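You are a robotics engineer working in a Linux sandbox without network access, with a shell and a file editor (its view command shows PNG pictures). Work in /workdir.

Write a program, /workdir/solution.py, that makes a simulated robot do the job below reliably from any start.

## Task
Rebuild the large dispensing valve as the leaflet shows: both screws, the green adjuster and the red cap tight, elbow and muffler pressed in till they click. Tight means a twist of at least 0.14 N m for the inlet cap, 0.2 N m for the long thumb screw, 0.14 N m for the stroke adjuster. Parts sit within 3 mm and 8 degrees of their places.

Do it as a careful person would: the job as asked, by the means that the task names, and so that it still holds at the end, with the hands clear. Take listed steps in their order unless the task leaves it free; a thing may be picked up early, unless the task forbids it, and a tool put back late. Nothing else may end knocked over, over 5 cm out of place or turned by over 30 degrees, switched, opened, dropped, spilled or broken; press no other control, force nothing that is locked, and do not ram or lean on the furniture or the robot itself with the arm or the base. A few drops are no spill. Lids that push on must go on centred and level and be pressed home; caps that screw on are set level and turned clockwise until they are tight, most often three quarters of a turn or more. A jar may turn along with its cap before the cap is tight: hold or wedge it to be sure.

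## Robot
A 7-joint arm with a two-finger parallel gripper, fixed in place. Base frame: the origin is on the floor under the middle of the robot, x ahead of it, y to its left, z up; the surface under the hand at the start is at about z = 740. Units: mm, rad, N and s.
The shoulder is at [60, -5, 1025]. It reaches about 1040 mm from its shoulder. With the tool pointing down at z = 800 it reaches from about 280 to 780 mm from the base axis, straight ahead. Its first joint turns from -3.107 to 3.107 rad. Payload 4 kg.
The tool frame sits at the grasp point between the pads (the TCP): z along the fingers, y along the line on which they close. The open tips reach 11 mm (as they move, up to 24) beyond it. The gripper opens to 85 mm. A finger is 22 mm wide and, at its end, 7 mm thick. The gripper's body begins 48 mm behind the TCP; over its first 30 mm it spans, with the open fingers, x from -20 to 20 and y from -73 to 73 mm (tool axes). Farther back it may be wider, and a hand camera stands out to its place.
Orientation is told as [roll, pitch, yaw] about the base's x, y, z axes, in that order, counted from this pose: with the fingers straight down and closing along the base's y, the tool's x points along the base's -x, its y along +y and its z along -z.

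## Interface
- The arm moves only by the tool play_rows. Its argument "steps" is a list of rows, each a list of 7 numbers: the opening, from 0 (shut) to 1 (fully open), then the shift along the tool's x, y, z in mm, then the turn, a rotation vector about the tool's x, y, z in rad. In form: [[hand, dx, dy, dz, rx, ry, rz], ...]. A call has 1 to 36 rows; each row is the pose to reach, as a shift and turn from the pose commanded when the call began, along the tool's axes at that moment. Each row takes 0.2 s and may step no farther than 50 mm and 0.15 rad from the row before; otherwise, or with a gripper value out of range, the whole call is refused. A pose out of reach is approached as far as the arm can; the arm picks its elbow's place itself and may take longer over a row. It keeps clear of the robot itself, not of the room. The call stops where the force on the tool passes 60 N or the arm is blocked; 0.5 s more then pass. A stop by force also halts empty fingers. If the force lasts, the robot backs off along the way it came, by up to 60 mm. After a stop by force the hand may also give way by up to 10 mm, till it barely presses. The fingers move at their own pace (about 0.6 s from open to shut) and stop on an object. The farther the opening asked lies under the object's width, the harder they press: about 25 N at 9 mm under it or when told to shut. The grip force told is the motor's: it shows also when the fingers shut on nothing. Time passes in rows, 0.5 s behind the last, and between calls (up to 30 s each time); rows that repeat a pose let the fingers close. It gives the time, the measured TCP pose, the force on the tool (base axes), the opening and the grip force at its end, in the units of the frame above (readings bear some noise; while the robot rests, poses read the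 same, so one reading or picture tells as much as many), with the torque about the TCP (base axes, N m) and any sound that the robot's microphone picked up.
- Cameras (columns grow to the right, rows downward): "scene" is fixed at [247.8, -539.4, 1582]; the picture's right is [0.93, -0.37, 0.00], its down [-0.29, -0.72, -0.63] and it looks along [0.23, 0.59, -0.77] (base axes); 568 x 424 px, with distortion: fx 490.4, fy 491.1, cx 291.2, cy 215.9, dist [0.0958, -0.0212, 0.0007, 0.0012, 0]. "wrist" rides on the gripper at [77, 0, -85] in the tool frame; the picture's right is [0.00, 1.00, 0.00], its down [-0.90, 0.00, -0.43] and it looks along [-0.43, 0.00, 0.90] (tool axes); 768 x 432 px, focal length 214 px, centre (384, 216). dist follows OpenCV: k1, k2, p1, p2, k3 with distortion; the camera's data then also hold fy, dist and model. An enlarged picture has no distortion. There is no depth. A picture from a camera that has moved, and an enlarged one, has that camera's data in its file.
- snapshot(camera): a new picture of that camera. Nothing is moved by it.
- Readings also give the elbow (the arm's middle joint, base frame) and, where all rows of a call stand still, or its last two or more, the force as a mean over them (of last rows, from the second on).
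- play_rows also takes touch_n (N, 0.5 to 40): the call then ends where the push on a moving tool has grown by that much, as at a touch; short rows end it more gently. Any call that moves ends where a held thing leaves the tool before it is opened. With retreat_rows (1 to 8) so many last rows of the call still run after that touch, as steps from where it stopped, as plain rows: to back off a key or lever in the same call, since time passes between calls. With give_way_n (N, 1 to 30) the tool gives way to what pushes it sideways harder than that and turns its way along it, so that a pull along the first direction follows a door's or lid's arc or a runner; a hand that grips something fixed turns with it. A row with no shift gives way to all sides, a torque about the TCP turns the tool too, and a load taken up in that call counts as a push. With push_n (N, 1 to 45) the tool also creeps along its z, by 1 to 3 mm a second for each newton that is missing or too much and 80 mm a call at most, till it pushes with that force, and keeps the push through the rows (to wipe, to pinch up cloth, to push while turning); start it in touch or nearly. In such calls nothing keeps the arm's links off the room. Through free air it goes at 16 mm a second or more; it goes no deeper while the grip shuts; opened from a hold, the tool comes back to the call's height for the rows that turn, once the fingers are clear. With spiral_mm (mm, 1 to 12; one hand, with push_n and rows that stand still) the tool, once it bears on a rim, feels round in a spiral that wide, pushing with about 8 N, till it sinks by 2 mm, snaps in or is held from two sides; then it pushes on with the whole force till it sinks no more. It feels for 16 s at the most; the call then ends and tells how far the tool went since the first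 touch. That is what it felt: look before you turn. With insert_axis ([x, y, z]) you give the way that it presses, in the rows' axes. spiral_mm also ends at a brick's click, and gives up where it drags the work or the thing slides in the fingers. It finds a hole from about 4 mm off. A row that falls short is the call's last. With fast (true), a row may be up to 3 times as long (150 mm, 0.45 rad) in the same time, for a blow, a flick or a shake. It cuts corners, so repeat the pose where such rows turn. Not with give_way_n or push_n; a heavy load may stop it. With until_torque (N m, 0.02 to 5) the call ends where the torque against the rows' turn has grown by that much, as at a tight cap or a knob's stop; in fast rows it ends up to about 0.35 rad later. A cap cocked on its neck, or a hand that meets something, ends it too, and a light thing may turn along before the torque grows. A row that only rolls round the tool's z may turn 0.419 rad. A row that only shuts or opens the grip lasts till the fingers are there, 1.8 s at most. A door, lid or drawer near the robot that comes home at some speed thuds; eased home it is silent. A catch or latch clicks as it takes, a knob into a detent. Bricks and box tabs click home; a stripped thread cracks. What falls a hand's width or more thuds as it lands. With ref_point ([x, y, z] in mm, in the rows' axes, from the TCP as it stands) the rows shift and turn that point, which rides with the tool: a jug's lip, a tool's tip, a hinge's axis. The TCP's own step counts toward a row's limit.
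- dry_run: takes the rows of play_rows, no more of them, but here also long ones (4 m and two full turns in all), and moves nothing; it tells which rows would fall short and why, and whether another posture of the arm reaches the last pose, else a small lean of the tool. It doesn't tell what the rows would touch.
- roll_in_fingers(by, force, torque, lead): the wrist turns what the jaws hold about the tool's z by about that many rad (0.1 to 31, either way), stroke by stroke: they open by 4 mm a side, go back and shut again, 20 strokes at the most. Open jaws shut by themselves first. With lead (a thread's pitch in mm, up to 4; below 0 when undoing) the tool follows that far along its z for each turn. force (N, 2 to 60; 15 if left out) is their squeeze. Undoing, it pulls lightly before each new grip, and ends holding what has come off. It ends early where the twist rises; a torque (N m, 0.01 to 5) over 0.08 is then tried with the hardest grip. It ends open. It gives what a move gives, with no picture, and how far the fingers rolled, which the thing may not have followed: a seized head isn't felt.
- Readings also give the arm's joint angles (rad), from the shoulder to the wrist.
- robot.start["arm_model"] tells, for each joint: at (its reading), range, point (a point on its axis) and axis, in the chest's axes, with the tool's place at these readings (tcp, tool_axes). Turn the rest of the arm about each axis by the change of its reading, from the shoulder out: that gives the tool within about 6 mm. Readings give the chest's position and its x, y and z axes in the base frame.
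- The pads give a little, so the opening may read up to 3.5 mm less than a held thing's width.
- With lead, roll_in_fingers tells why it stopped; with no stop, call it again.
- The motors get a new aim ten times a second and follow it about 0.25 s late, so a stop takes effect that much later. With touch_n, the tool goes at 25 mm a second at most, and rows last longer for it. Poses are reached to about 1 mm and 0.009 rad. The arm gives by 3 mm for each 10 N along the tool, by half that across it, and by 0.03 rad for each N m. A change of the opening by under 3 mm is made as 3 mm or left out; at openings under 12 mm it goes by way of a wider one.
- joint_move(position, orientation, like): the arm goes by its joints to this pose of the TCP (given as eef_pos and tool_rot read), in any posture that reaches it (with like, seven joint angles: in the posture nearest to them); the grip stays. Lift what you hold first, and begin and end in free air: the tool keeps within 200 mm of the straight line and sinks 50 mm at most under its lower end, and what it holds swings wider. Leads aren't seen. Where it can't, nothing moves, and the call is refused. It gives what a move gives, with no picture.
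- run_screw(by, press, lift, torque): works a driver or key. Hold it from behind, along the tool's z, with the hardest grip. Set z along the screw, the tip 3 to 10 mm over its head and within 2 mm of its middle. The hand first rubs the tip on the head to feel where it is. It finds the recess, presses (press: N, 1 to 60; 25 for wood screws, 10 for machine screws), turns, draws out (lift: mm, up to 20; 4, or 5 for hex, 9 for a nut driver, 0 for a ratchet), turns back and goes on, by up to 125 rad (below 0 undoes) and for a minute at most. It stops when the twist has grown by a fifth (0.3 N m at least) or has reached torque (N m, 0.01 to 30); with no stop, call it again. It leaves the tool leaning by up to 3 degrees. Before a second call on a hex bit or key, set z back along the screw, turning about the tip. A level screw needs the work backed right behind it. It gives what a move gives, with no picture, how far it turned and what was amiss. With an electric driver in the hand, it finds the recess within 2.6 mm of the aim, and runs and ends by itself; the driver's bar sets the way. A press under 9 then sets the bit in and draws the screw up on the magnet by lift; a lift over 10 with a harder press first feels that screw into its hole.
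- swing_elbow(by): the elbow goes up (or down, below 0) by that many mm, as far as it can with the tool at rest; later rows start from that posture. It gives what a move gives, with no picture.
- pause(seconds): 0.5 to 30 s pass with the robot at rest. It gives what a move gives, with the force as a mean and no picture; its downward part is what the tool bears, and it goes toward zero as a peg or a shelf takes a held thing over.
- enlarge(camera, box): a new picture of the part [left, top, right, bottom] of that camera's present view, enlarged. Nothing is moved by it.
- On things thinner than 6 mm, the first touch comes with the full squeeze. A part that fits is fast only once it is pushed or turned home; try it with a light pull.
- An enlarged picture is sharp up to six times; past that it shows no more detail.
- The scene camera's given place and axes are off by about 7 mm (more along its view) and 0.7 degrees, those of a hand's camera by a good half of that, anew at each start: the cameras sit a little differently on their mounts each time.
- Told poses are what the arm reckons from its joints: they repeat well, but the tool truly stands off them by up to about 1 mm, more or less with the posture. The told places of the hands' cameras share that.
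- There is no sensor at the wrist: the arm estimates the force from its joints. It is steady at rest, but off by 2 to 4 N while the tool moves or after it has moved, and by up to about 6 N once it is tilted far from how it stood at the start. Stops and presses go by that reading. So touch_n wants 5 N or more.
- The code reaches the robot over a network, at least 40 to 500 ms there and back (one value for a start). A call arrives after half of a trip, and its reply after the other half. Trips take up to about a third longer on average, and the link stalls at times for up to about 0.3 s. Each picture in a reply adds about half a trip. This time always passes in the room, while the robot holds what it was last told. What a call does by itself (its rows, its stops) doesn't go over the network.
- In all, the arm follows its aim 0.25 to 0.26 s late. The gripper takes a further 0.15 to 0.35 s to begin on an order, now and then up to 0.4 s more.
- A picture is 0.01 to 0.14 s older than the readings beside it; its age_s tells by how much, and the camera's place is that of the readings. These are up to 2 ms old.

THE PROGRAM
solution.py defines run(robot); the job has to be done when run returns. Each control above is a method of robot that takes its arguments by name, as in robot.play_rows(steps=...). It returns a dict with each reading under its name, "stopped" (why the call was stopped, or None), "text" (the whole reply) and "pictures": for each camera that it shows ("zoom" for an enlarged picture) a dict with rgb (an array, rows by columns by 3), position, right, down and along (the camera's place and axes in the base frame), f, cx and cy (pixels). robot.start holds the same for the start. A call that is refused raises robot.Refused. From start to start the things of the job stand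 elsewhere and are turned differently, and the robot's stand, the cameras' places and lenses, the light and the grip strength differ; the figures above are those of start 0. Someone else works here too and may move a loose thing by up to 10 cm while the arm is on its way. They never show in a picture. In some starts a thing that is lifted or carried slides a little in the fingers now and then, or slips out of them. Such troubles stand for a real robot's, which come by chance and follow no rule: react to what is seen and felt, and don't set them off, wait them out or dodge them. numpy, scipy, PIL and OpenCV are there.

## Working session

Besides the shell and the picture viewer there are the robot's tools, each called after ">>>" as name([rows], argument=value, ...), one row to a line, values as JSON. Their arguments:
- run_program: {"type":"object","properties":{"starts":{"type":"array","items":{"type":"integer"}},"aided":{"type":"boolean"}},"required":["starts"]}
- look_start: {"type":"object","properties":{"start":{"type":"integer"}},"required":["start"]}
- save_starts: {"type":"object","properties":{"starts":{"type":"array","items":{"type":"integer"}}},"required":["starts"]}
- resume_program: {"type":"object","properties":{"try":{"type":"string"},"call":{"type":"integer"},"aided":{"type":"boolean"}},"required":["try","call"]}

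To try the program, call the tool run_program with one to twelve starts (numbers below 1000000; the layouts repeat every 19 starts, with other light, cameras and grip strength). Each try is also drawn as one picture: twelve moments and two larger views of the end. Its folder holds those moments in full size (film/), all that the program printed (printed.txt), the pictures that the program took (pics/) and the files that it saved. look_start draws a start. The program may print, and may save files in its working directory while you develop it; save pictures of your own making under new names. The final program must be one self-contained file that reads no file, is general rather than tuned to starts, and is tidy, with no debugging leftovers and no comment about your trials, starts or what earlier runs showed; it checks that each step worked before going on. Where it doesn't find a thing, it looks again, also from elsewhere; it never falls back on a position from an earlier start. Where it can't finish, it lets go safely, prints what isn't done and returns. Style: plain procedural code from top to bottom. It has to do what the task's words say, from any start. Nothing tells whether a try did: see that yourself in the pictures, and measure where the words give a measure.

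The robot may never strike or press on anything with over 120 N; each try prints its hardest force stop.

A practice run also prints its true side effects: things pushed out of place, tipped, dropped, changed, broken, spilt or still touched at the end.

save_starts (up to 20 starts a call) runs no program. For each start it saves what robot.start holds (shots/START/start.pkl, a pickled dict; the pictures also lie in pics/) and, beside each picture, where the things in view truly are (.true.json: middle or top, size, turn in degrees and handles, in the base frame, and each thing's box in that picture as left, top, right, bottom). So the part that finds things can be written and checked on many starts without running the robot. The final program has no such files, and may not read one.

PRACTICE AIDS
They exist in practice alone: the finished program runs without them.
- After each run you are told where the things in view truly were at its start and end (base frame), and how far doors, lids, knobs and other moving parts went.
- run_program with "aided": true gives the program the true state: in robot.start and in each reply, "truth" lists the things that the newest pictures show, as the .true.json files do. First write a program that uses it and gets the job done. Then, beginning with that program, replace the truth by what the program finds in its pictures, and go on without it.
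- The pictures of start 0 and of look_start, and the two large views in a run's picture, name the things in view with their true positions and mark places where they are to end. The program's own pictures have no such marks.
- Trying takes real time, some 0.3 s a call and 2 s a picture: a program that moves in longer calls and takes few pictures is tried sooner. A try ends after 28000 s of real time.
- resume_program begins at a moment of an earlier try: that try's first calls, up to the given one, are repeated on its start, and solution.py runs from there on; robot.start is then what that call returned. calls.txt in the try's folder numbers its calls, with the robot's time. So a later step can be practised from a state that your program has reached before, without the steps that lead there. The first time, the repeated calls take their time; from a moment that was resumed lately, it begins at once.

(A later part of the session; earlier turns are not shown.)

```bash
cd /workdir; ls; wc -l src/*; cat mk.sh; cat src/a_head.py src/b_shape.py
```

```text
col.pkl
dl.py
dv.py
lib0.py
lib1.py
m_col.py
m_parts.py
m_valve.py
meas.py
mk.sh
mont.py
ov.py
pics
runs
seeds.pkl
seeds.py
shots
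solution.py
src
src_bak1
start0
sv.py
t1.py
t_cal.py
t_cal2.py
t_cal3.py
t_cal4.py
t_cal5.py
t_cl.py
t_col.py
t_det.py
t_id.py
t_mem.py
t_plan.py
t_r.py
t_room.py
t_scr.py
t_true.py
tr.py
tri.py
v
   49 src/a_head.py
  123 src/b_shape.py
  126 src/c_parts.py
  167 src/d_fit.py
  207 src/e_arm.py
   98 src/f_look.py
  323 src/g_find.py
  283 src/h_handle.py
  151 src/i_job.py
  111 src/old_i_job.txt
   57 src/z_dev.py
 1695 total
#!/bin/bash
cd /workdir && cat src/[a-i]_*.py src/z_dev.py $@ > solution.py && python3 -c "import solution"
"""Rebuilds the large dispensing valve as its leaflet shows.

Lengths are in mm and angles in rad, in the robot's base frame. A pose is a 4 x 4 matrix.
"""
import math
from types import SimpleNamespace

import cv2
import numpy as np
from scipy import ndimage, optimize, spatial
from scipy.spatial.transform import Rotation

PI = math.pi
UP = np.array([0.0, 0.0, 1.0])
CORNERS = np.stack(np.meshgrid(*[[-1, 1]] * 3), -1).reshape(-1, 3)
state = SimpleNamespace()


# ---------------------------------------------------------------- poses

def spin(vector):
    return Rotation.from_rotvec(vector).as_matrix()


def pose_of(place=(0, 0, 0), axes=np.eye(3)):
    pose = np.eye(4)
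    pose[:3, :3], pose[:3, 3] = axes, place
    return pose


def apply(pose, points):
    return np.asarray(points, float) @ pose[:3, :3].T + pose[:3, 3]


def unapply(pose, points):
    return (np.asarray(points, float) - pose[:3, 3]) @ pose[:3, :3]


def unit(vectors):
    return vectors / (np.linalg.norm(vectors, axis=-1, keepdims=True) + 1e-9)


def wrap(angle):
    return (angle + PI) % (2 * PI) - PI


def heading(vector):
    return math.atan2(vector[1], vector[0])


# ---------------------------------------------------------------- shapes

def turned(colour, *profile, at=(0, 0, 0), axes=np.eye(3)):
    """A solid of revolution; its profile lists (radius, height) from the bottom up."""
    radii, heights = np.array(profile, float).T
    return SimpleNamespace(colour=colour, radii=radii, heights=heights, pose=pose_of(at, axes),
                           half=np.array([radii.max(), radii.max(), np.ptp(heights) / 2]),
                           middle=np.array([0, 0, (heights[0] + heights[-1]) / 2]),
                           corners=np.vstack([circle(radius, z, 5)[0] for radius, z in profile]))


def block(colour, xs, ys, zs):
    limits = np.array([xs, ys, zs], float)
    return SimpleNamespace(colour=colour, radii=None, pose=pose_of(limits.mean(axis=1)),
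                           half=np.ptp(limits, axis=1) / 2, middle=np.zeros(3),
                           corners=CORNERS * np.ptp(limits, axis=1) / 2)


def hole(x, y, z, radius, chamfer=0.0, depth=None, colour=None, facing=1):
    """The mouth of a hole in a face that looks up (or down); colour is what shows inside it."""
    depth = chamfer if depth is None else depth
    rims = [(radius + chamfer, z)] + ([(radius, z - facing * depth)] if chamfer else [])
    return SimpleNamespace(at=np.array([x, y, z], float), rims=rims, colour=colour, facing=facing)


def circle(radius, z, spacing):
    angles = np.linspace(0, 2 * PI, max(10, round(2 * PI * radius / spacing)), endpoint=False)
    cos, sin = np.cos(angles), np.sin(angles)
    return np.c_[radius * cos, radius * sin, 0 * cos + z], np.c_[-sin, cos, 0 * cos]


def line(start, end, spacing):
    count = max(1, round(np.linalg.norm(end - start) / spacing))
    points = start + (np.arange(count)[:, None] + 0.5) / count * (end - start)
    return points, np.tile(unit(end - start), (count, 1))


def gap_to(solid, points):
    """Distance of points (in the shape's frame) from a solid; below 0 inside it."""
    local = unapply(solid.pose, points)
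    if solid.radii is None:
        over = np.abs(local) - solid.half
    else:
        radius = np.interp(local[..., 2], solid.heights + 1e-6 * np.arange(len(solid.heights)), solid.radii)
        over = np.stack([np.hypot(local[..., 0], local[..., 1]) - radius,
                         np.abs(local[..., 2] - solid.middle[2]) - solid.half[2]], -1)
    return np.linalg.norm(np.maximum(over, 0), axis=-1) + np.minimum(over.max(axis=-1), 0)


def skin_of(solid, spacing):
    """Points spread over a solid's surface."""
    if solid.radii is None:
        faces = []
        for axis in range(3):
            ticks = [line(-solid.half[[k]], solid.half[[k]], spacing)[0][:, 0] for k in range(3)]
            ticks[axis] = [-solid.half[axis], solid.half[axis]]
            faces.append(np.stack(np.meshgrid(*ticks), -1).reshape(-1, 3))
    else:
        corners = np.c_[np.r_[0, solid.radii, 0], np.r_[solid.heights[0], solid.heights, solid.heights[-1]]]
        faces = [circle(radius, z, spacing)[0] for a, b in zip(corners, corners[1:])
                 if np.linalg.norm(b - a) > 1.5 for radius, z in line(a, b, spacing)[0]]
    return apply(solid.pose, np.vstack(faces))


def shape(solids, holes=(), spacing=1.5):
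    """A thing's model: its solids, the points along its edges, and coloured points on its skin."""
    edges, lifts, skin, colours = [], [], [], []
    for solid in solids:
        if solid.radii is None:
            own = [line(a, b, spacing) for a in solid.corners for b in solid.corners
                   if (b > a).sum() == 1 == (a != b).sum()]
        else:
            own = [circle(radius, z, spacing) for radius, z in zip(solid.radii, solid.heights)]
        edges += [(apply(solid.pose, points), along @ solid.pose[:3, :3].T) for points, along in own]
        lifts += [0 * points for points, _ in own]
        skin.append(skin_of(solid, 1.6 * spacing))
        colours += [solid.colour] * len(skin[-1])
    skin, colours = np.vstack(skin), np.array(colours, object)
    for mouth in holes:
        for radius, z in mouth.rims:
            points, along = circle(radius, z, min(spacing, 1.5))
            edges.append((points + mouth.at * [1, 1, 0], along))
            lifts.append(0 * points + UP * (mouth.at[2] - z))
        within = np.linalg.norm((skin - mouth.at) * [1, 1, 20], axis=1) < mouth.rims[0][0] + 0.3
        colours[within] = mouth.colour
    points, along = (np.vstack(column) for column in zip(*edges))
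    painted = np.array([colour is not None for colour in colours])
    return SimpleNamespace(solids=solids, holes=holes, spacing=spacing, points=points, along=along,
                           probes=points + np.vstack(lifts), skin=skin[painted], colours=colours[painted],
                           hull=np.vstack([skin, points]))


def in_sight(model, points, eye, holes=()):
    """Which points (in the model's frame) the model doesn't hide from the eye; it may look down some holes."""
    steps = np.array([0.7, 1.5, 2.5, 4, 6, 9, 13, 18, 24, 32, 42, 55, 70, 90, 115])[:, None, None]
    rays = points + steps * unit(eye - points)
    gaps = np.min([gap_to(solid, rays) for solid in model.solids], axis=0)
    for mouth in holes:
        gaps = np.maximum(gaps, mouth.rims[-1][0] - np.linalg.norm((rays - mouth.at)[..., :2], axis=-1))
    return gaps.min(axis=0) > -0.08


def outline(model, eye):
    """The points and directions of all edges and contours that show from the eye (model's frame)."""
    found, probes = [(model.points, model.along)], [model.probes]
    for solid in model.solids:
        if solid.radii is None:
            continue
        local = unapply(solid.pose, eye)
        for r0, r1, z0, z1 in zip(solid.radii, solid.radii[1:], solid.heights, solid.heights[1:]):
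            cos = (r0 + (r1 - r0) * (local[2] - z0) / max(z1 - z0, 1e-6)) / max(np.hypot(*local[:2]), 1e-6)
            if z1 - z0 < 2.5 or abs(cos) > 0.95:
                continue
            for angle in heading(local) + np.array([-1, 1]) * math.acos(cos):
                out = np.array([math.cos(angle), math.sin(angle), 0])
                ends = apply(solid.pose, [r0 * out + z0 * UP, r1 * out + z1 * UP])
                found.append(line(*ends, 0.7 * model.spacing))
                probes.append(found[-1][0])
    points, along = (np.vstack(column) for column in zip(*found))
    shown = in_sight(model, np.vstack(probes), eye)
    return points[shown], along[shown]
```

```bash
cd /workdir; cat src/c_parts.py src/d_fit.py
```

```text
# ---------------------------------------------------------------- the things of the job
# A part's frame has its origin under its foot and z up, as the part sits in the finished valve.
# The valve's frame has its origin in the mouth of the bore, and x towards the inlet.

def ring(colour, radius, height, *holes):
    return shape([turned(colour, (radius - 1, 0), (radius, 1), (radius, height - 1), (radius - 1, height))], holes, 1.0)


def through(height, radius, chamfer, colour=None):
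    return hole(0, 0, height, radius, chamfer, colour=colour), hole(0, 0, 0, radius, chamfer, facing=-1)


def pair(x, z, radius, chamfer):
    return [hole(side * x, 0, z, radius, chamfer) for side in (-1, 1)]


def dowels(foot, top):
    return [turned(None, (2.4, foot), (2.4, top - 1), (1.4, top), at=(side * 23, 0, 0)) for side in (-1, 1)]


def rack(height, holes):
    tabs = [block("white", (side * 84 - 6, side * 84 + 6), (-15, 15), (0, 2)) for side in (-1, 1)]
    bolts = [turned(None, (4.2, 2), (4.2, 6), at=(side * 84, 0, 0)) for side in (-1, 1)]
    return shape([block("white", (-78, 78), (-15, 15), (0, height))] + tabs + bolts,
                 [hole(x, 0, height, radius, 0.9) for x, radius in holes], 2.5)


SIDEWAYS = spin([0, PI / 2, 0])
VALVE_HEIGHT, INLET_X, SCREW_X, BLUE_X, RED_X = 72.0, 83.0, 35.0, -70.0, -100.0
MODELS = {
    "valve": shape(
        [block("dark", (-60, 115.5), (-42, 42), (-72, -65.5)), block("metal", (-42, 100), (-22, 22), (-40, 0)),
         turned("brass", (10.2, 0), (10.2, 17.6), at=(INLET_X, 0, 0))] + dowels(0, 22)
        + [turned(None, (4.2, -65.5), (4.2, -60.5), at=(x, y, 0)) for x in (-49, 104.5) for y in (-31.2, 31.2)],
        [hole(0, 0, 0, 11, 1), hole(INLET_X, 0, 17.6, 8.1)] + pair(SCREW_X, 0, 3.3, 0.75), 2.5),
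    "low rack": rack(19, [(-60, 4.2), (0, 3.2), (60, 4.2)]),
    "tall rack": rack(44, [(-62, 3.3), (0, 3.2), (62, 3.3)]),
    "strainer": shape([turned("slate", (6.2, 0), (7.1, 1), (7.1, 24)), turned("brass", (7.2, 24), (7.2, 28))],
                      [hole(0, 0, 28, 4.9, colour="metal")], 1.0),
    "cap": shape([turned("red", (14, 0), (14, 28.8), (12.8, 30))], [hole(0, 0, 0, 10.5, colour="red", facing=-1)], 1.2),
    "seat": ring("slate", 10.5, 18, hole(0, 0, 18, 3.4, 2.9, 3.3, "dark"), hole(0, 0, 0, 3.3, facing=-1)),
    "lantern ring": ring("brass", 10.5, 15, *through(15, 3.4, 1.5)),
    "packing": ring("white", 10.5, 12, *through(12, 3.3, 1.5)),
    "plate": shape([block("tan", (-42, 42), (-22, 22), (0, 12))],
                   [hole(0, 0, 12, 11, 0.9)] + pair(23, 12, 2.8, 0.6) + pair(SCREW_X, 12, 3.4, 0.6), 2.0),
    "cylinder": shape([block("metal", (-42, 42), (-22, 22), (0, 46))] + dowels(46, 54),
                      [hole(0, 0, 46, 15, 1.1, colour="metal")] + pair(SCREW_X, 46, 3.4, 0.8), 2.0),
    "buffer ring": ring("orange", 14, 12, *through(12, 7.8, 0.5)),
    "piston": shape(
        [turned("metal", (0.6, 0), (2.95, 4.7), (2.95, 56)),
         turned("metal", (13.6, 56), (14.6, 57), (14.6, 59.7), (14.6, 65.3), (14.6, 68), (13.6, 69)),
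         turned("metal", (7, 69), (7, 92.8), (5.8, 94))], (), 1.5),
    "spring": shape([turned("blue", (9.85, 1.2), (9.85, 24.8))],
                    [hole(0, 0, 24.8, 7.6), hole(0, 0, 1.2, 7.6, facing=-1)], 1.0),
    "cup": shape([turned("yellow", (12.6, 0), (12.6, 9.9), (11.4, 11))],
                 [hole(0, 0, 0, 10.3, colour="yellow", facing=-1)], 1.0),
    "cover": shape(
        [block("dark", (-42, 42), (-22, 22), (0, 26)), block("dark", (-112, -42), (-22, 22), (0, 12)),
         turned("metal", (8.7, 26), (8.7, 31))]
        + [turned(None, (radius, 12), (radius, 22), at=(x, 0, 0)) for x, radius in ((BLUE_X, 7.5), (RED_X, 8.5))]
        + [turned("blue", (6.7, 24.5), (6.7, 27), at=(BLUE_X, 0, 0)),
           turned("red", (7.7, 24.5), (7.7, 27), at=(RED_X, 0, 0))],
        [hole(0, 0, 31, 4.1, 1.1), hole(BLUE_X, 0, 27, 2.9, 0.7), hole(RED_X, 0, 27, 3.9, 0.7)]
        + pair(SCREW_X, 26, 3.4, 1.1), 2.0),
    "screw": shape([turned("metal", (2.2, 0), (2.95, 1), (2.95, 93)), turned("metal", (6, 93), (6, 105)),
                    turned("metal", (12.2, 105), (12.2, 118.2), (11.4, 119))], (), 1.5),
    "adjuster": shape([turned("metal", (2.9, 0), (3.85, 1), (3.85, 9.3)), turned("metal", (7.05, 9.3), (7.05, 37.2)),
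                       turned("green", (14.1, 37.2), (14.1, 51), (13.1, 52))], (), 1.2),
    "elbow": shape([turned("metal", (2.2, 0), (3, 1), (3, 13)), turned("blue", (6.5, 13), (6.5, 35.8), (5.3, 37)),
                    turned("blue", (5.5, 0), (5.5, 16), at=(0, 0, 30.3), axes=SIDEWAYS),
                    turned("metal", (4.9, 16), (4.9, 18.9), at=(0, 0, 30.3), axes=SIDEWAYS)], (), 1.0),
    "muffler": shape([turned("dark", (3.1, 0), (3.9, 1), (3.9, 13)), turned("dark", (8.85, 13), (8.85, 20)),
                      turned("white", (8.55, 20), (8.55, 45), (6.6, 47))], (), 1.2),
}


def resting(model, axes):
    """The pose in which a thing that is turned so rests on z = 0, with its middle over the origin."""
    points = model.hull @ axes.T
    return pose_of(-np.r_[(points.min(axis=0) + points.max(axis=0))[:2] / 2, points[:, 2].min()], axes)


def lying(slope=0.0, roll=0.0):
    return spin([0, PI / 2 - slope, 0]) @ spin(roll * UP)


STANDING, OVERTURNED = np.eye(3), spin([0, PI, 0])
WAYS_UP = {"piston": [lying()], "screw": [lying(0.089)], "adjuster": [lying(0.245), OVERTURNED],
           "elbow": [lying(roll=PI / 2), lying(roll=-PI / 2)], "muffler": [lying(), OVERTURNED],
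           "plate": [STANDING, OVERTURNED], "cylinder": [STANDING], "cover": [STANDING],
           "valve": [STANDING], "low rack": [STANDING], "tall rack": [STANDING]}
RESTS = {kind: [resting(model, axes) for axes in WAYS_UP.get(kind, [STANDING, lying(), OVERTURNED])]
         for kind, model in MODELS.items()}
HOVER, SEATED = 14.0, 3.0


def socket(host, x, seat, mouth, entry=None, turn=0.0, slack=0.0, lead=0.0, torque=0.0):
    """A place on a host, x along it, with the heights (in its frame) of the seated foot, the rim and the way in.

    A thread (with its lead, and the torque to turn it to) or a catch first holds the foot up by the slack.
    """
    return SimpleNamespace(host=host, pose=pose_of((x, 0, seat), spin(turn * UP)), mouth=mouth, slack=slack,
                           rise=(mouth if entry is None else entry) - seat + HOVER, lead=lead, torque=torque)


# The parts in the leaflet's order.
SOCKETS = {
    "strainer": socket("valve", INLET_X, 0, 17.6),
    "cap": socket("valve", INLET_X, 5, 0, entry=28, slack=3.5, lead=1.5, torque=0.21),
    "seat": socket("valve", 0, -33, 0),
    "lantern ring": socket("valve", 0, -15, 0),
    "packing": socket("valve", 0, 0, 0),
    "plate": socket("valve", 0, 0, 0, entry=22),
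    "cylinder": socket("plate", 0, 12, 12, entry=22),
    "buffer ring": socket("cylinder", 0, 8, 46),
    "piston": socket("cylinder", 0, -35, 46, entry=54),
    "spring": socket("cylinder", 0, 34, 46, entry=60),
    "cup": socket("cylinder", 0, 52.5, 46, entry=61),
    "cover": socket("cylinder", 0, 46, 46, entry=66),
    "first screw": socket("cover", SCREW_X, -66.7, 26, slack=7.2, lead=1.0, torque=0.3),
    "second screw": socket("cover", -SCREW_X, -66.7, 26, slack=7.2, lead=1.0, torque=0.3),
    "adjuster": socket("cover", 0, 21.3, 31, slack=3.7, lead=1.0, torque=0.21),
    "elbow": socket("cover", BLUE_X, 13.5, 27, turn=-PI / 2, slack=1.2),
    "muffler": socket("cover", RED_X, 13.5, 27, slack=1.2),
}

# ---------------------------------------------------------------- fitting shapes to pictures

def view_of(picture):
    axes = np.array([picture["right"], picture["down"], picture["along"]], float).T
    told = pose_of(picture["position"], Rotation.from_matrix(axes).as_matrix())
    return corrected(SimpleNamespace(rgb=picture["rgb"], told=told, told_f=picture["f"], fields={}, maps=None,
                                     centre=np.array([picture["cx"], picture["cy"]]) - 0.5))


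def corrected(view):
    """Gives a view the camera's true place on the hand and its true focal length, as far as they are known."""
    view.pose, view.f = view.told @ state.mount, view.told_f * state.lens
    return view


def project(view, points):
    local = unapply(view.pose, points)
    return local[..., :2] / np.maximum(local[..., 2:], 1.0) * view.f + view.centre


def on_plane(view, pixels, z):
    """Where the rays through pixels meet the level plane at height z."""
    flat = (np.asarray(pixels, float) - view.centre) / view.f
    rays = np.concatenate([flat, np.ones(flat.shape[:-1] + (1,))], -1) @ view.pose[:3, :3].T
    return view.pose[:3, 3] + rays * (z - view.pose[2, 3]) / np.minimum(rays[..., 2:], -1e-3)


def in_frame(view, pixels, margin=3):
    return ((pixels > margin) & (pixels < np.array(view.rgb.shape[1::-1]) - 1 - margin)).all(axis=-1)


def pixels_per_mm(view, point):
    return view.f / unapply(view.pose, point)[2]


def sample(image, pixels):
    flat = pixels.reshape(-1, pixels.shape[-2], 2).astype(np.float32)
    values = cv2.remap(image, flat[..., 0], flat[..., 1], cv2.INTER_LINEAR, borderMode=cv2.BORDER_CONSTANT)
    return values.reshape(pixels.shape[:-1] + image.shape[2:])


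def lookup(image, pixels):
    """The values of a plane picture at the nearest pixels; 0 outside it."""
    columns, rows = np.clip(np.round(pixels).astype(int) + 1, 0, np.array(image.shape[::-1]) + 1).T
    return np.pad(image, 1)[rows, columns]


def edge_field(view, blur):
    """The picture's edges as (cos, sin) of twice their direction, about 1 long on a clear edge."""
    if blur not in view.fields:
        smooth = cv2.GaussianBlur(np.sqrt(view.rgb.astype(np.float32) + 8), (0, 0), blur)
        dx, dy = (cv2.Sobel(smooth, cv2.CV_32F, *order) / 8 for order in ((1, 0), (0, 1)))
        xx, yy, xy = (dx * dx).sum(axis=2), (dy * dy).sum(axis=2), (dx * dy).sum(axis=2)
        floor = max(4 * float(np.median(xx + yy)), (0.16 / blur) ** 2)
        scale = cv2.dilate(xx + yy, np.ones((2 * round(1.2 * blur) + 1,) * 2, np.uint8)) + floor
        view.fields[blur] = SimpleNamespace(smooth=smooth, floor=floor,
                                            turns=np.dstack([xx - yy, 2 * xy]) / scale[..., None])
    return view.fields[blur]


def uncovered(view, points, covers):
    """Which points none of some placed models hides from the camera."""
    shown = np.ones(len(points), bool)
    for model, pose in covers:
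        holes = [mouth for mouth in model.holes if mouth.facing > 0]
        shown[shown] = in_sight(model, unapply(pose, points[shown]), unapply(pose, view.pose[:3, 3]), holes)
    return shown


def seen_edges(view, model, pose, covers=()):
    """A placed model's visible edge points, their pixels and their normals in the picture."""
    points, along = outline(model, unapply(pose, view.pose[:3, 3]))
    points, along = apply(pose, points), along @ pose[:3, :3].T
    pixels = project(view, points)
    step = project(view, points + 0.1 * along) - pixels
    keep = (np.linalg.norm(step, axis=1) > 0.03 * pixels_per_mm(view, pose[:3, 3])) & uncovered(view, points, covers)
    return points[keep], pixels[keep], unit(step[keep])[:, ::-1] * [1, -1]


def edge_scores(view, pixels, normals, shifts, blur):
    """How well the edges match the picture, for each shift (in pixels) of them all."""
    moved = pixels + shifts[:, None]
    turns = np.c_[normals[:, 0] ** 2 - normals[:, 1] ** 2, 2 * normals[:, 0] * normals[:, 1]]
    total = (sample(edge_field(view, blur).turns, moved) * turns).sum(axis=(1, 2))
    return total / np.maximum(in_frame(view, moved).sum(axis=1), 0.6 * len(pixels) + 1)


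def edge_offsets(view, pixels, normals, reach):
    """How far along each normal the nearest clear edge lies, and how clear it is (0 to 1)."""
    field = edge_field(view, 1.0)
    steps = np.arange(-reach - 1.5, reach + 1.6, 0.5)
    values = sample(field.smooth, pixels[:, None] + steps[:, None] * normals[:, None])
    slope = np.linalg.norm(values[:, 2:] - values[:, :-2], axis=2)
    before, here, after = slope[:, :-2], slope[:, 1:-1], slope[:, 2:]
    clear = here ** 2 / (here ** 2 + field.floor) * (here >= before) * (here > after)
    best = (clear * here ** 0.3 * np.exp(-(steps[2:-2] / reach) ** 2)).argmax(axis=1)
    before, here, after, clear = (values[np.arange(len(best)), best] for values in (before, here, after, clear))
    offsets = steps[2:-2][best] + 0.25 * (after - before) / np.maximum(2 * here - before - after, 1e-6)
    return offsets * (clear > 0), clear * in_frame(view, pixels, reach + 2)


def edge_equations(view, model, pose, reach, covers=()):
    """For each edge point: its place, its miss in pixels, that miss per mm of motion, and a weight."""
    points, pixels, normals = seen_edges(view, model, pose, covers)
    keep = in_frame(view, pixels)
    if keep.sum() < 8:
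        return np.zeros((0, 3)), np.zeros(0), np.zeros((0, 3)), np.zeros(0)
    points, pixels, normals = points[keep], pixels[keep], normals[keep]
    misses, clear = edge_offsets(view, pixels, normals, reach)
    local = unapply(view.pose, points)
    rates = np.c_[normals, -(normals * local[:, :2]).sum(axis=1) / local[:, 2]] * view.f / local[:, 2:]
    return points, misses, rates @ view.pose[:3, :3].T, clear / (1 + (2.5 * misses / reach) ** 2) ** 2


def moved_by(pose, motion, frame):
    """The pose after a shift and a turn (six numbers) along and about a frame's axes."""
    return frame @ pose_of(motion[:3], spin(motion[3:])) @ np.linalg.inv(frame) @ pose


def refine(views, model, pose, spread, frame=None, reaches=(5, 4, 3, 2, 2), covers=(), prior=None):
    """Fits a pose to the edges; spread tells how far it may stray from the prior, in the frame's axes.

    Returns the pose and the share of the model's edges that the pictures bear out.
    """
    frame = pose_of(pose[:3, 3]) if frame is None else frame
    prior = pose if prior is None else prior
    stiffness = np.diag(np.array(spread, float) ** -2)
    for reach in reaches:
        stray = np.linalg.inv(frame) @ pose @ np.linalg.inv(prior) @ frame
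        matrix = stiffness.copy()
        pull = -stiffness @ np.r_[stray[:3, 3], Rotation.from_matrix(stray[:3, :3]).as_rotvec()]
        matches = [np.zeros(1)]
        for view in views:
            points, misses, rates, weights = edge_equations(view, model, pose, reach, covers)
            rates = rates @ frame[:3, :3]
            rows = np.c_[rates, np.cross(unapply(frame, points), rates)]
            matrix += 0.3 * (rows.T * weights) @ rows
            pull += 0.3 * (rows.T * weights) @ misses
            matches.append(np.sqrt(weights))
        pose = moved_by(pose, np.linalg.solve(matrix, pull), frame)
    return pose, float(np.concatenate(matches).mean())


def grid_shifts(reach, step):
    ticks = np.arange(-round(reach / step), round(reach / step) + 1) * step
    shifts = np.stack(np.meshgrid(ticks, ticks), -1).reshape(-1, 2)
    return shifts[np.hypot(*shifts.T) <= reach + 0.5 * step]


def search(view, model, poses, reach, covers=(), across=np.eye(3)[:2]):
    """The best of some poses, each tried all over a disc (radius reach, spanned by across)."""
    scale = pixels_per_mm(view, poses[0][:3, 3])
    blur = float(np.clip(round(reach * scale / 25), 1, 3))
    shifts = grid_shifts(reach, max(1.2 * blur / scale, reach / 24)) @ across
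    best, best_score = poses[0], -1.0
    for pose in poses:
        points, pixels, normals = seen_edges(view, model, pose, covers)
        if len(points) < 8:
            continue
        middle, some = points.mean(axis=0), slice(None, None, 1 + len(points) // 260)
        in_picture = project(view, middle + shifts) - project(view, middle)
        scores = edge_scores(view, pixels[some], normals[some], in_picture, blur)
        if scores.max() > best_score:
            best, best_score = pose_of(shifts[scores.argmax()]) @ pose, float(scores.max())
    return best, best_score
```

```bash
cd /workdir; cat src/e_arm.py src/f_look.py
```

```text
# ---------------------------------------------------------------- the arm and what it may hit

TABLE, LOOKOUT, LOOSE_HEIGHT = 740.0, 1035.0, 62.0
SHOULDER = np.array([60.0, 0.0, 1025.0])
UPPER_ARM, FOREARM, WRIST = 420.8, 314.4, 310.0
NEAREST, FARTHEST = 250.0, 727.0
FULLY_OPEN = 85.3
DOWN = np.diag([-1.0, 1.0, -1.0])


class Unfinished(Exception):
    """Raised where the job can't be taken any further."""


def tool_pose(place, yaw, tilt=0.0):
    """The fingers close along a level line; a tilt above 0 points them towards the camera's side."""
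    return pose_of(place, spin(yaw * UP) @ spin([0, tilt, 0]) @ DOWN)


def yaw_of(tool):
    return heading(tool[:3, 1]) - PI / 2


def tilt_of(tool):
    return math.atan2(tool[2, 0], -tool[2, 2])


def bearing(place):
    return heading(np.asarray(place)[:2] - SHOULDER[:2])


def roll_of(tool):
    """The yaw as the arm feels it: its last joint is at its limits near 0 and a full turn."""
    return (yaw_of(tool) - bearing(tool[:3, 3])) % (2 * PI)


def raised(pose, height):
    return pose_of(height * UP) @ pose


def turned_about(pose, place, angle):
    return moved_by(pose, np.r_[0, 0, 0, angle * UP], pose_of(place))


def apart(one, other):
    """The distance and the angle between two poses."""
    return (float(np.linalg.norm(one[:3, 3] - other[:3, 3])),
            float(Rotation.from_matrix(one[:3, :3].T @ other[:3, :3]).magnitude()))


def tool_now():
    return pose_of(state.reply["eef_pos"], Rotation.from_euler("xyz", state.reply["tool_rot"]).as_matrix() @ DOWN)


def wrist_of(tool):
    return tool[:3, 3] - WRIST * tool[:3, 2] - SHOULDER


def reachable(tool):
    """Whether the arm gets there with its elbow up and its wrist's joints well inside their ranges."""
    wrist = wrist_of(tool)
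    span = np.linalg.norm(wrist)
    if not NEAREST - 1 < span < FARTHEST + 1:
        return False
    across = unit(np.cross(UP, wrist))
    forearm = spin(across * math.acos((FOREARM ** 2 + span ** 2 - UPPER_ARM ** 2) / (2 * FOREARM * span))) @ wrist / span
    hinge = unit(np.cross(forearm, tool[:3, 2]))
    return bool(forearm @ tool[:3, 2] > math.cos(1.9) and hinge @ across > -0.1 and hinge @ tool[:3, 1] < 0.9
                and math.cos(roll_of(tool)) < 0.9)


def within_reach(tool):
    """The pose, drawn towards the shoulder or pushed away from it as far as the arm needs."""
    wrist = wrist_of(tool)
    level = np.linalg.norm(wrist[:2])
    limits = np.sqrt(np.maximum(np.array([NEAREST, FARTHEST]) ** 2 - wrist[2] ** 2, 0))
    return pose_of(np.r_[wrist[:2] * (np.clip(level, *limits) / level - 1), 0]) @ tool


def tip_reach(width):
    """How far the fingertips reach beyond the TCP at an opening."""
    return math.sqrt(57.5 ** 2 - (width / 2 - 5.7) ** 2) - 33.0


def fingers(width):
    half, tip = width / 2, tip_reach(width)
    return SimpleNamespace(holes=(), solids=[
        block(None, (-x, x), sorted((side * half, side * (half + thick))), (tip - back, tip - front))
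        for side in (-1, 1) for x, thick, back, front in ((11, 8, 20, 0), (13.5, 15, 37, 20), (20, 33, 60, 37))])


HAND_BODY = [block(None, (-20, 20), (-68, 68), (-100, -52)), block(None, (-43, 43), (-43, 43), (-140, -63)),
             block(None, (-62, -30), (-30, 30), (-115, -68)), block(None, (40, 104), (-24, 24), (-125, -66)),
             block(None, (-48, 80), (-48, 48), (-190, -135)), turned(None, (52, -370), (52, -135))]


def lowest(solids, pose):
    return min(apply(pose @ solid.pose, solid.corners)[:, 2].min() for solid in solids)


def obstacles(*without):
    """Points all over the things in the room, but for those named."""
    return np.vstack([state.clutter] + [apply(thing.pose, thing.model.hull[::5])
                                        for name, thing in state.things.items() if name not in without])


def room_round(solids, pose, points):
    """The least gap between placed solids and the points, up to 40 mm."""
    corners = np.vstack([apply(pose @ solid.pose, solid.corners) for solid in solids])
    near = points[((points > corners.min(axis=0) - 40) & (points < corners.max(axis=0) + 40)).all(axis=1)]
    return float(min(gap_to(solid, unapply(pose, near)).min(initial=40) for solid in solids))


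def hand_room(tool, width, points):
    """The room round the hand at a pose; its body is to keep farther off than its fingers."""
    if lowest(HAND_BODY, tool) < TABLE + 6:
        return -1.0
    return min(room_round(fingers(width).solids, tool, points), room_round(HAND_BODY, tool, points) - 5)


def play(poses, **options):
    """Takes the tool through the poses, a row each; tells whether it went all the way."""
    for first in range(0, len(poses), 20):
        steps = np.linalg.inv(state.aim) @ np.array(poses[first:first + 20])
        rows = np.c_[np.full(len(steps), state.opening / FULLY_OPEN), steps[:, :3, 3],
                     Rotation.from_matrix(steps[:, :3, :3]).as_rotvec()]
        state.reply = state.robot.play_rows(steps=rows.tolist(), **options)
        state.aim = poses[first + len(steps) - 1]
        off, askew = apart(state.aim, tool_now())
        if state.reply["stopped"] or off > 6 or askew > 0.04:
            state.aim = tool_now()
            return False
    return True


def between(one, other, share):
    turn = Rotation.from_matrix(one[:3, :3].T @ other[:3, :3]).as_rotvec()
    return pose_of(one[:3, 3] + share * (other[:3, 3] - one[:3, 3]), one[:3, :3] @ spin(share * turn))


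def straight(one, other, step):
    distance, angle = apart(one, other)
    count = max(1, math.ceil(max(distance / step, angle / 0.12)))
    return [between(one, other, (k + 1) / count) for k in range(count)]


def glide(goal, step=20.0, **options):
    """Moves in a straight line, by at most that many mm a row."""
    return play(straight(state.aim, goal, step) + [goal], **options)


def arc(start, goal, height):
    """Poses that lead up to a height, round the shoulder and down to the goal, keeping the last joint in range."""
    ends = np.array([[np.linalg.norm(tool[:2, 3] - SHOULDER[:2]), bearing(tool[:3, 3]), roll_of(tool)]
                     for tool in (start, goal)])
    ends[0][2] += 2 * PI * round((state.reply["joint angles"][6] + PI - ends[0][2]) / (2 * PI))
    leans = [pose_of(axes=spin(-yaw_of(tool) * UP) @ tool[:3, :3]) for tool in (start, goal)]
    marks = [raised(start, rise) for rise in np.linspace(0, height - start[2, 3], 5)]
    for share in np.linspace(0, 1, 25):
        radius, angle, roll = ends[0] + share * (ends[1] - ends[0])
        place = [SHOULDER[0] + radius * math.cos(angle), radius * math.sin(angle), height]
        marks.append(pose_of(place, spin((angle + roll) * UP)) @ between(*leans, share))
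    marks += [raised(goal, rise) for rise in np.linspace(height - goal[2, 3], 0, 5)]
    marks = [start] + [within_reach(mark) for mark in marks[1:-1]] + [goal]
    lengths = np.cumsum([0] + [max(np.divide(apart(a, b), (40, 0.12))) + 1e-6 for a, b in zip(marks, marks[1:])])
    places = np.interp(np.linspace(0, lengths[-1], math.ceil(lengths[-1]) + 1)[1:-1], lengths, np.arange(len(marks)))
    return [between(marks[int(place)], marks[int(place) + 1], place % 1) for place in places] + [goal]


def travel(goal):
    """Goes to a pose by the lowest arc that keeps the hand and its load clear; tells whether it got there."""
    points = obstacles(state.held)
    load = state.things[state.held].model.solids if state.held else None

    def room(tool):
        gap = hand_room(tool, state.reply["gripper_width"], points)
        return min(gap, room_round(load, tool @ state.grip, points)) if load else gap

    least_height = max(state.aim[2, 3], goal[2, 3])
    if np.linalg.norm(goal[:2, 3] - state.aim[:2, 3]) > 30 or apart(state.aim, goal)[1] > 0.3:
        hanging = max(tool[2, 3] - lowest(load, tool @ state.grip) for tool in (state.aim, goal)) if load else 0
        least_height = max(least_height, TABLE + LOOSE_HEIGHT + max(hanging, 30))
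    wanted = min(15.0, room(state.aim) - 1, room(goal) - 1)
    best, best_room = None, -np.inf
    for rise in (0, 20, 40, 60, 90, 120, 160, 210, 270):
        poses = arc(state.aim, goal, least_height + rise)
        least = min(room(tool) for tool in straight(state.aim, poses[0], 20) + poses)
        if least > best_room + 1 or least >= wanted:
            best, best_room = poses, least
        if least >= wanted:
            break
    if best_room < wanted: note("tight travel", best_room, wanted)
    arrived = play(best + [goal])
    if not arrived: note("travel cut", state.reply["stopped"], apart(goal, tool_now()))
    state.aim = between(state.aim, tool_now(), 0.5)
    return arrived


def set_opening(width):
    state.opening = float(np.clip(width, 0, FULLY_OPEN))
    play([state.aim])


def force_now():
    return np.array(state.reply["contact_force"])


# ---------------------------------------------------------------- taking pictures

def look(points, margin=10.0):
    """A picture from the hand, enlarged to hold the points and a margin (in mm) round them."""
    wide = SimpleNamespace(pose=tool_now() @ state.camera @ state.mount, f=state.focal * state.lens, centre=state.frame / 2)
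    pixels = project(wide, points)
    spans = np.ptp(pixels, axis=0) + 2 * margin * abs(pixels_per_mm(wide, np.mean(points, axis=0)))
    half = np.clip(max(spans / state.frame), 1 / 6, 1) * state.frame / 2
    middle = np.clip((pixels.min(axis=0) + pixels.max(axis=0)) / 2, half, state.frame - half)
    return enlarged(middle, half)


def enlarged(middle, half):
    reply = state.robot.enlarge(camera="wrist", box=np.r_[middle - half, middle + half].tolist())
    view = view_of(reply["pictures"]["zoom"])
    view.covers = [(fingers(state.reply["gripper_width"]), tool_now())]
    view.truth = reply.get("truth")
    return view


def viewpoint(target, yaw, slant, distance):
    """The tool's pose that shows a point from a distance, along a ray that slants from upright."""
    tool = tool_pose((0, 0, 0), yaw, 0.36 - slant)
    ray = tool[:3, :3] @ [-math.sin(0.36), 0, math.cos(0.36)]
    return pose_of(target - distance * ray - apply(tool, state.camera[:3, 3])) @ tool


def look_from(points, yaw, slant, distance, margin):
    """Takes the camera to a viewpoint, farther off where the hand lacks room, and gives a picture of the points."""
    middle, others = (points.min(axis=0) + points.max(axis=0)) / 2, obstacles()
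    for farther in range(0, 400, 25):
        tool = viewpoint(middle, yaw, slant, distance)
        tool = within_reach(raised(tool, farther))
        if hand_room(tool, state.opening, others) > 15:
            break
    travel(tool)
    return look(points, margin)


def sight_valve(view, valve):
    """Points on the valve's edges (in its frame), where a picture shows them, their normals and weights; or None."""
    tried = []
    for lens in np.linspace(0.95, 1.05, 9):
        view.f = view.told_f * lens
        tried.append(search(view, valve.model, [valve.pose], 16, view.covers) + (view.f,))
    pose, _, view.f = max(tried, key=lambda result: result[1])
    pose, match = refine([view], valve.model, pose, (8, 8, 12, 0.03, 0.03, 0.03), None, (5, 4, 3, 3, 2, 2), view.covers)
    points, pixels, normals = seen_edges(view, valve.model, pose, view.covers)
    offsets, clear = edge_offsets(view, pixels, normals, 2)
    weights = clear / (1 + (1.25 * offsets) ** 2) ** 2
    shot(view, "cal", (valve.model, pose))
    note("cal", match, pose, view.f / view.told_f)
    if match < 0.4:
        return None
    return view, unapply(pose, points), pixels + offsets[:, None] * normals, normals, weights / weights.sum()


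def calibrate(valve):
    """Finds the camera's true place and focal length, and the valve's place, from all round it; tells whether it did."""
    sights = []
    for quarters, slant, distance in ((1, 0.6, 300), (1, 0.1, 180), (2, 0.1, 330), (2, 0.55, 210), (3, 0.6, 300), (3, 0.1, 180)):
        view = look_from(apply(valve.pose, valve.model.hull), quarters * PI / 2, slant, distance, 10)
        sights.append(sight_valve(view, valve))
    sights, rough = [sight for sight in sights if sight], valve.pose

    def misfit(x):
        state.mount, state.lens = pose_of(x[:3], spin(x[3:6])), 1 + x[6]
        valve.pose = turned_about(pose_of(x[7:10]) @ rough, rough[:3, 3], x[10])
        misses = [x / [4, 4, 4, 0.01, 0.01, 0.01, 0.03, 20, 20, 1, 0.1]]
        for view, points, pixels, normals, weights in sights:
            off = ((project(corrected(view), apply(valve.pose, points)) - pixels) * normals).sum(axis=1)
            misses.append(off / pixels_per_mm(view, rough[:3, 3]) * np.sqrt(60 * weights))
        return np.concatenate(misses)

    if len(sights) >= 4:
        misfit(optimize.least_squares(misfit, np.zeros(11), x_scale="jac").x)
    note("mount", state.mount, "lens %.3f" % state.lens, "valve", valve.pose, len(sights))
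    return len(sights) >= 4


def survey(shift):
    """Enlarged pictures that cover the table in reach, and a wide one from each of their places.

    A shift of 1 or -1 moves the pictures' borders and shows everything under another angle.
    """
    tiles, wides = [], []
    columns = [-310, 20, 350][::1 if state.aim[1, 3] < 0 else -1]
    for x in (310, 480, 650, 820):
        for y in columns:
            middle = np.array([x + 35 * shift, y + 45 * shift, TABLE])
            tool = viewpoint(middle, PI + 0.15 * shift, (690 - x) / 1100 + 0.25 * shift, 400)
            travel(within_reach(raised(tool, max(0.0, LOOKOUT - tool[2, 3]))))
            tiles.append(look(middle + CORNERS * [125, 225, 0], 0))
            wides.append(enlarged(state.frame / 2, state.frame / 2))
        columns.reverse()
    return tiles, wides
```

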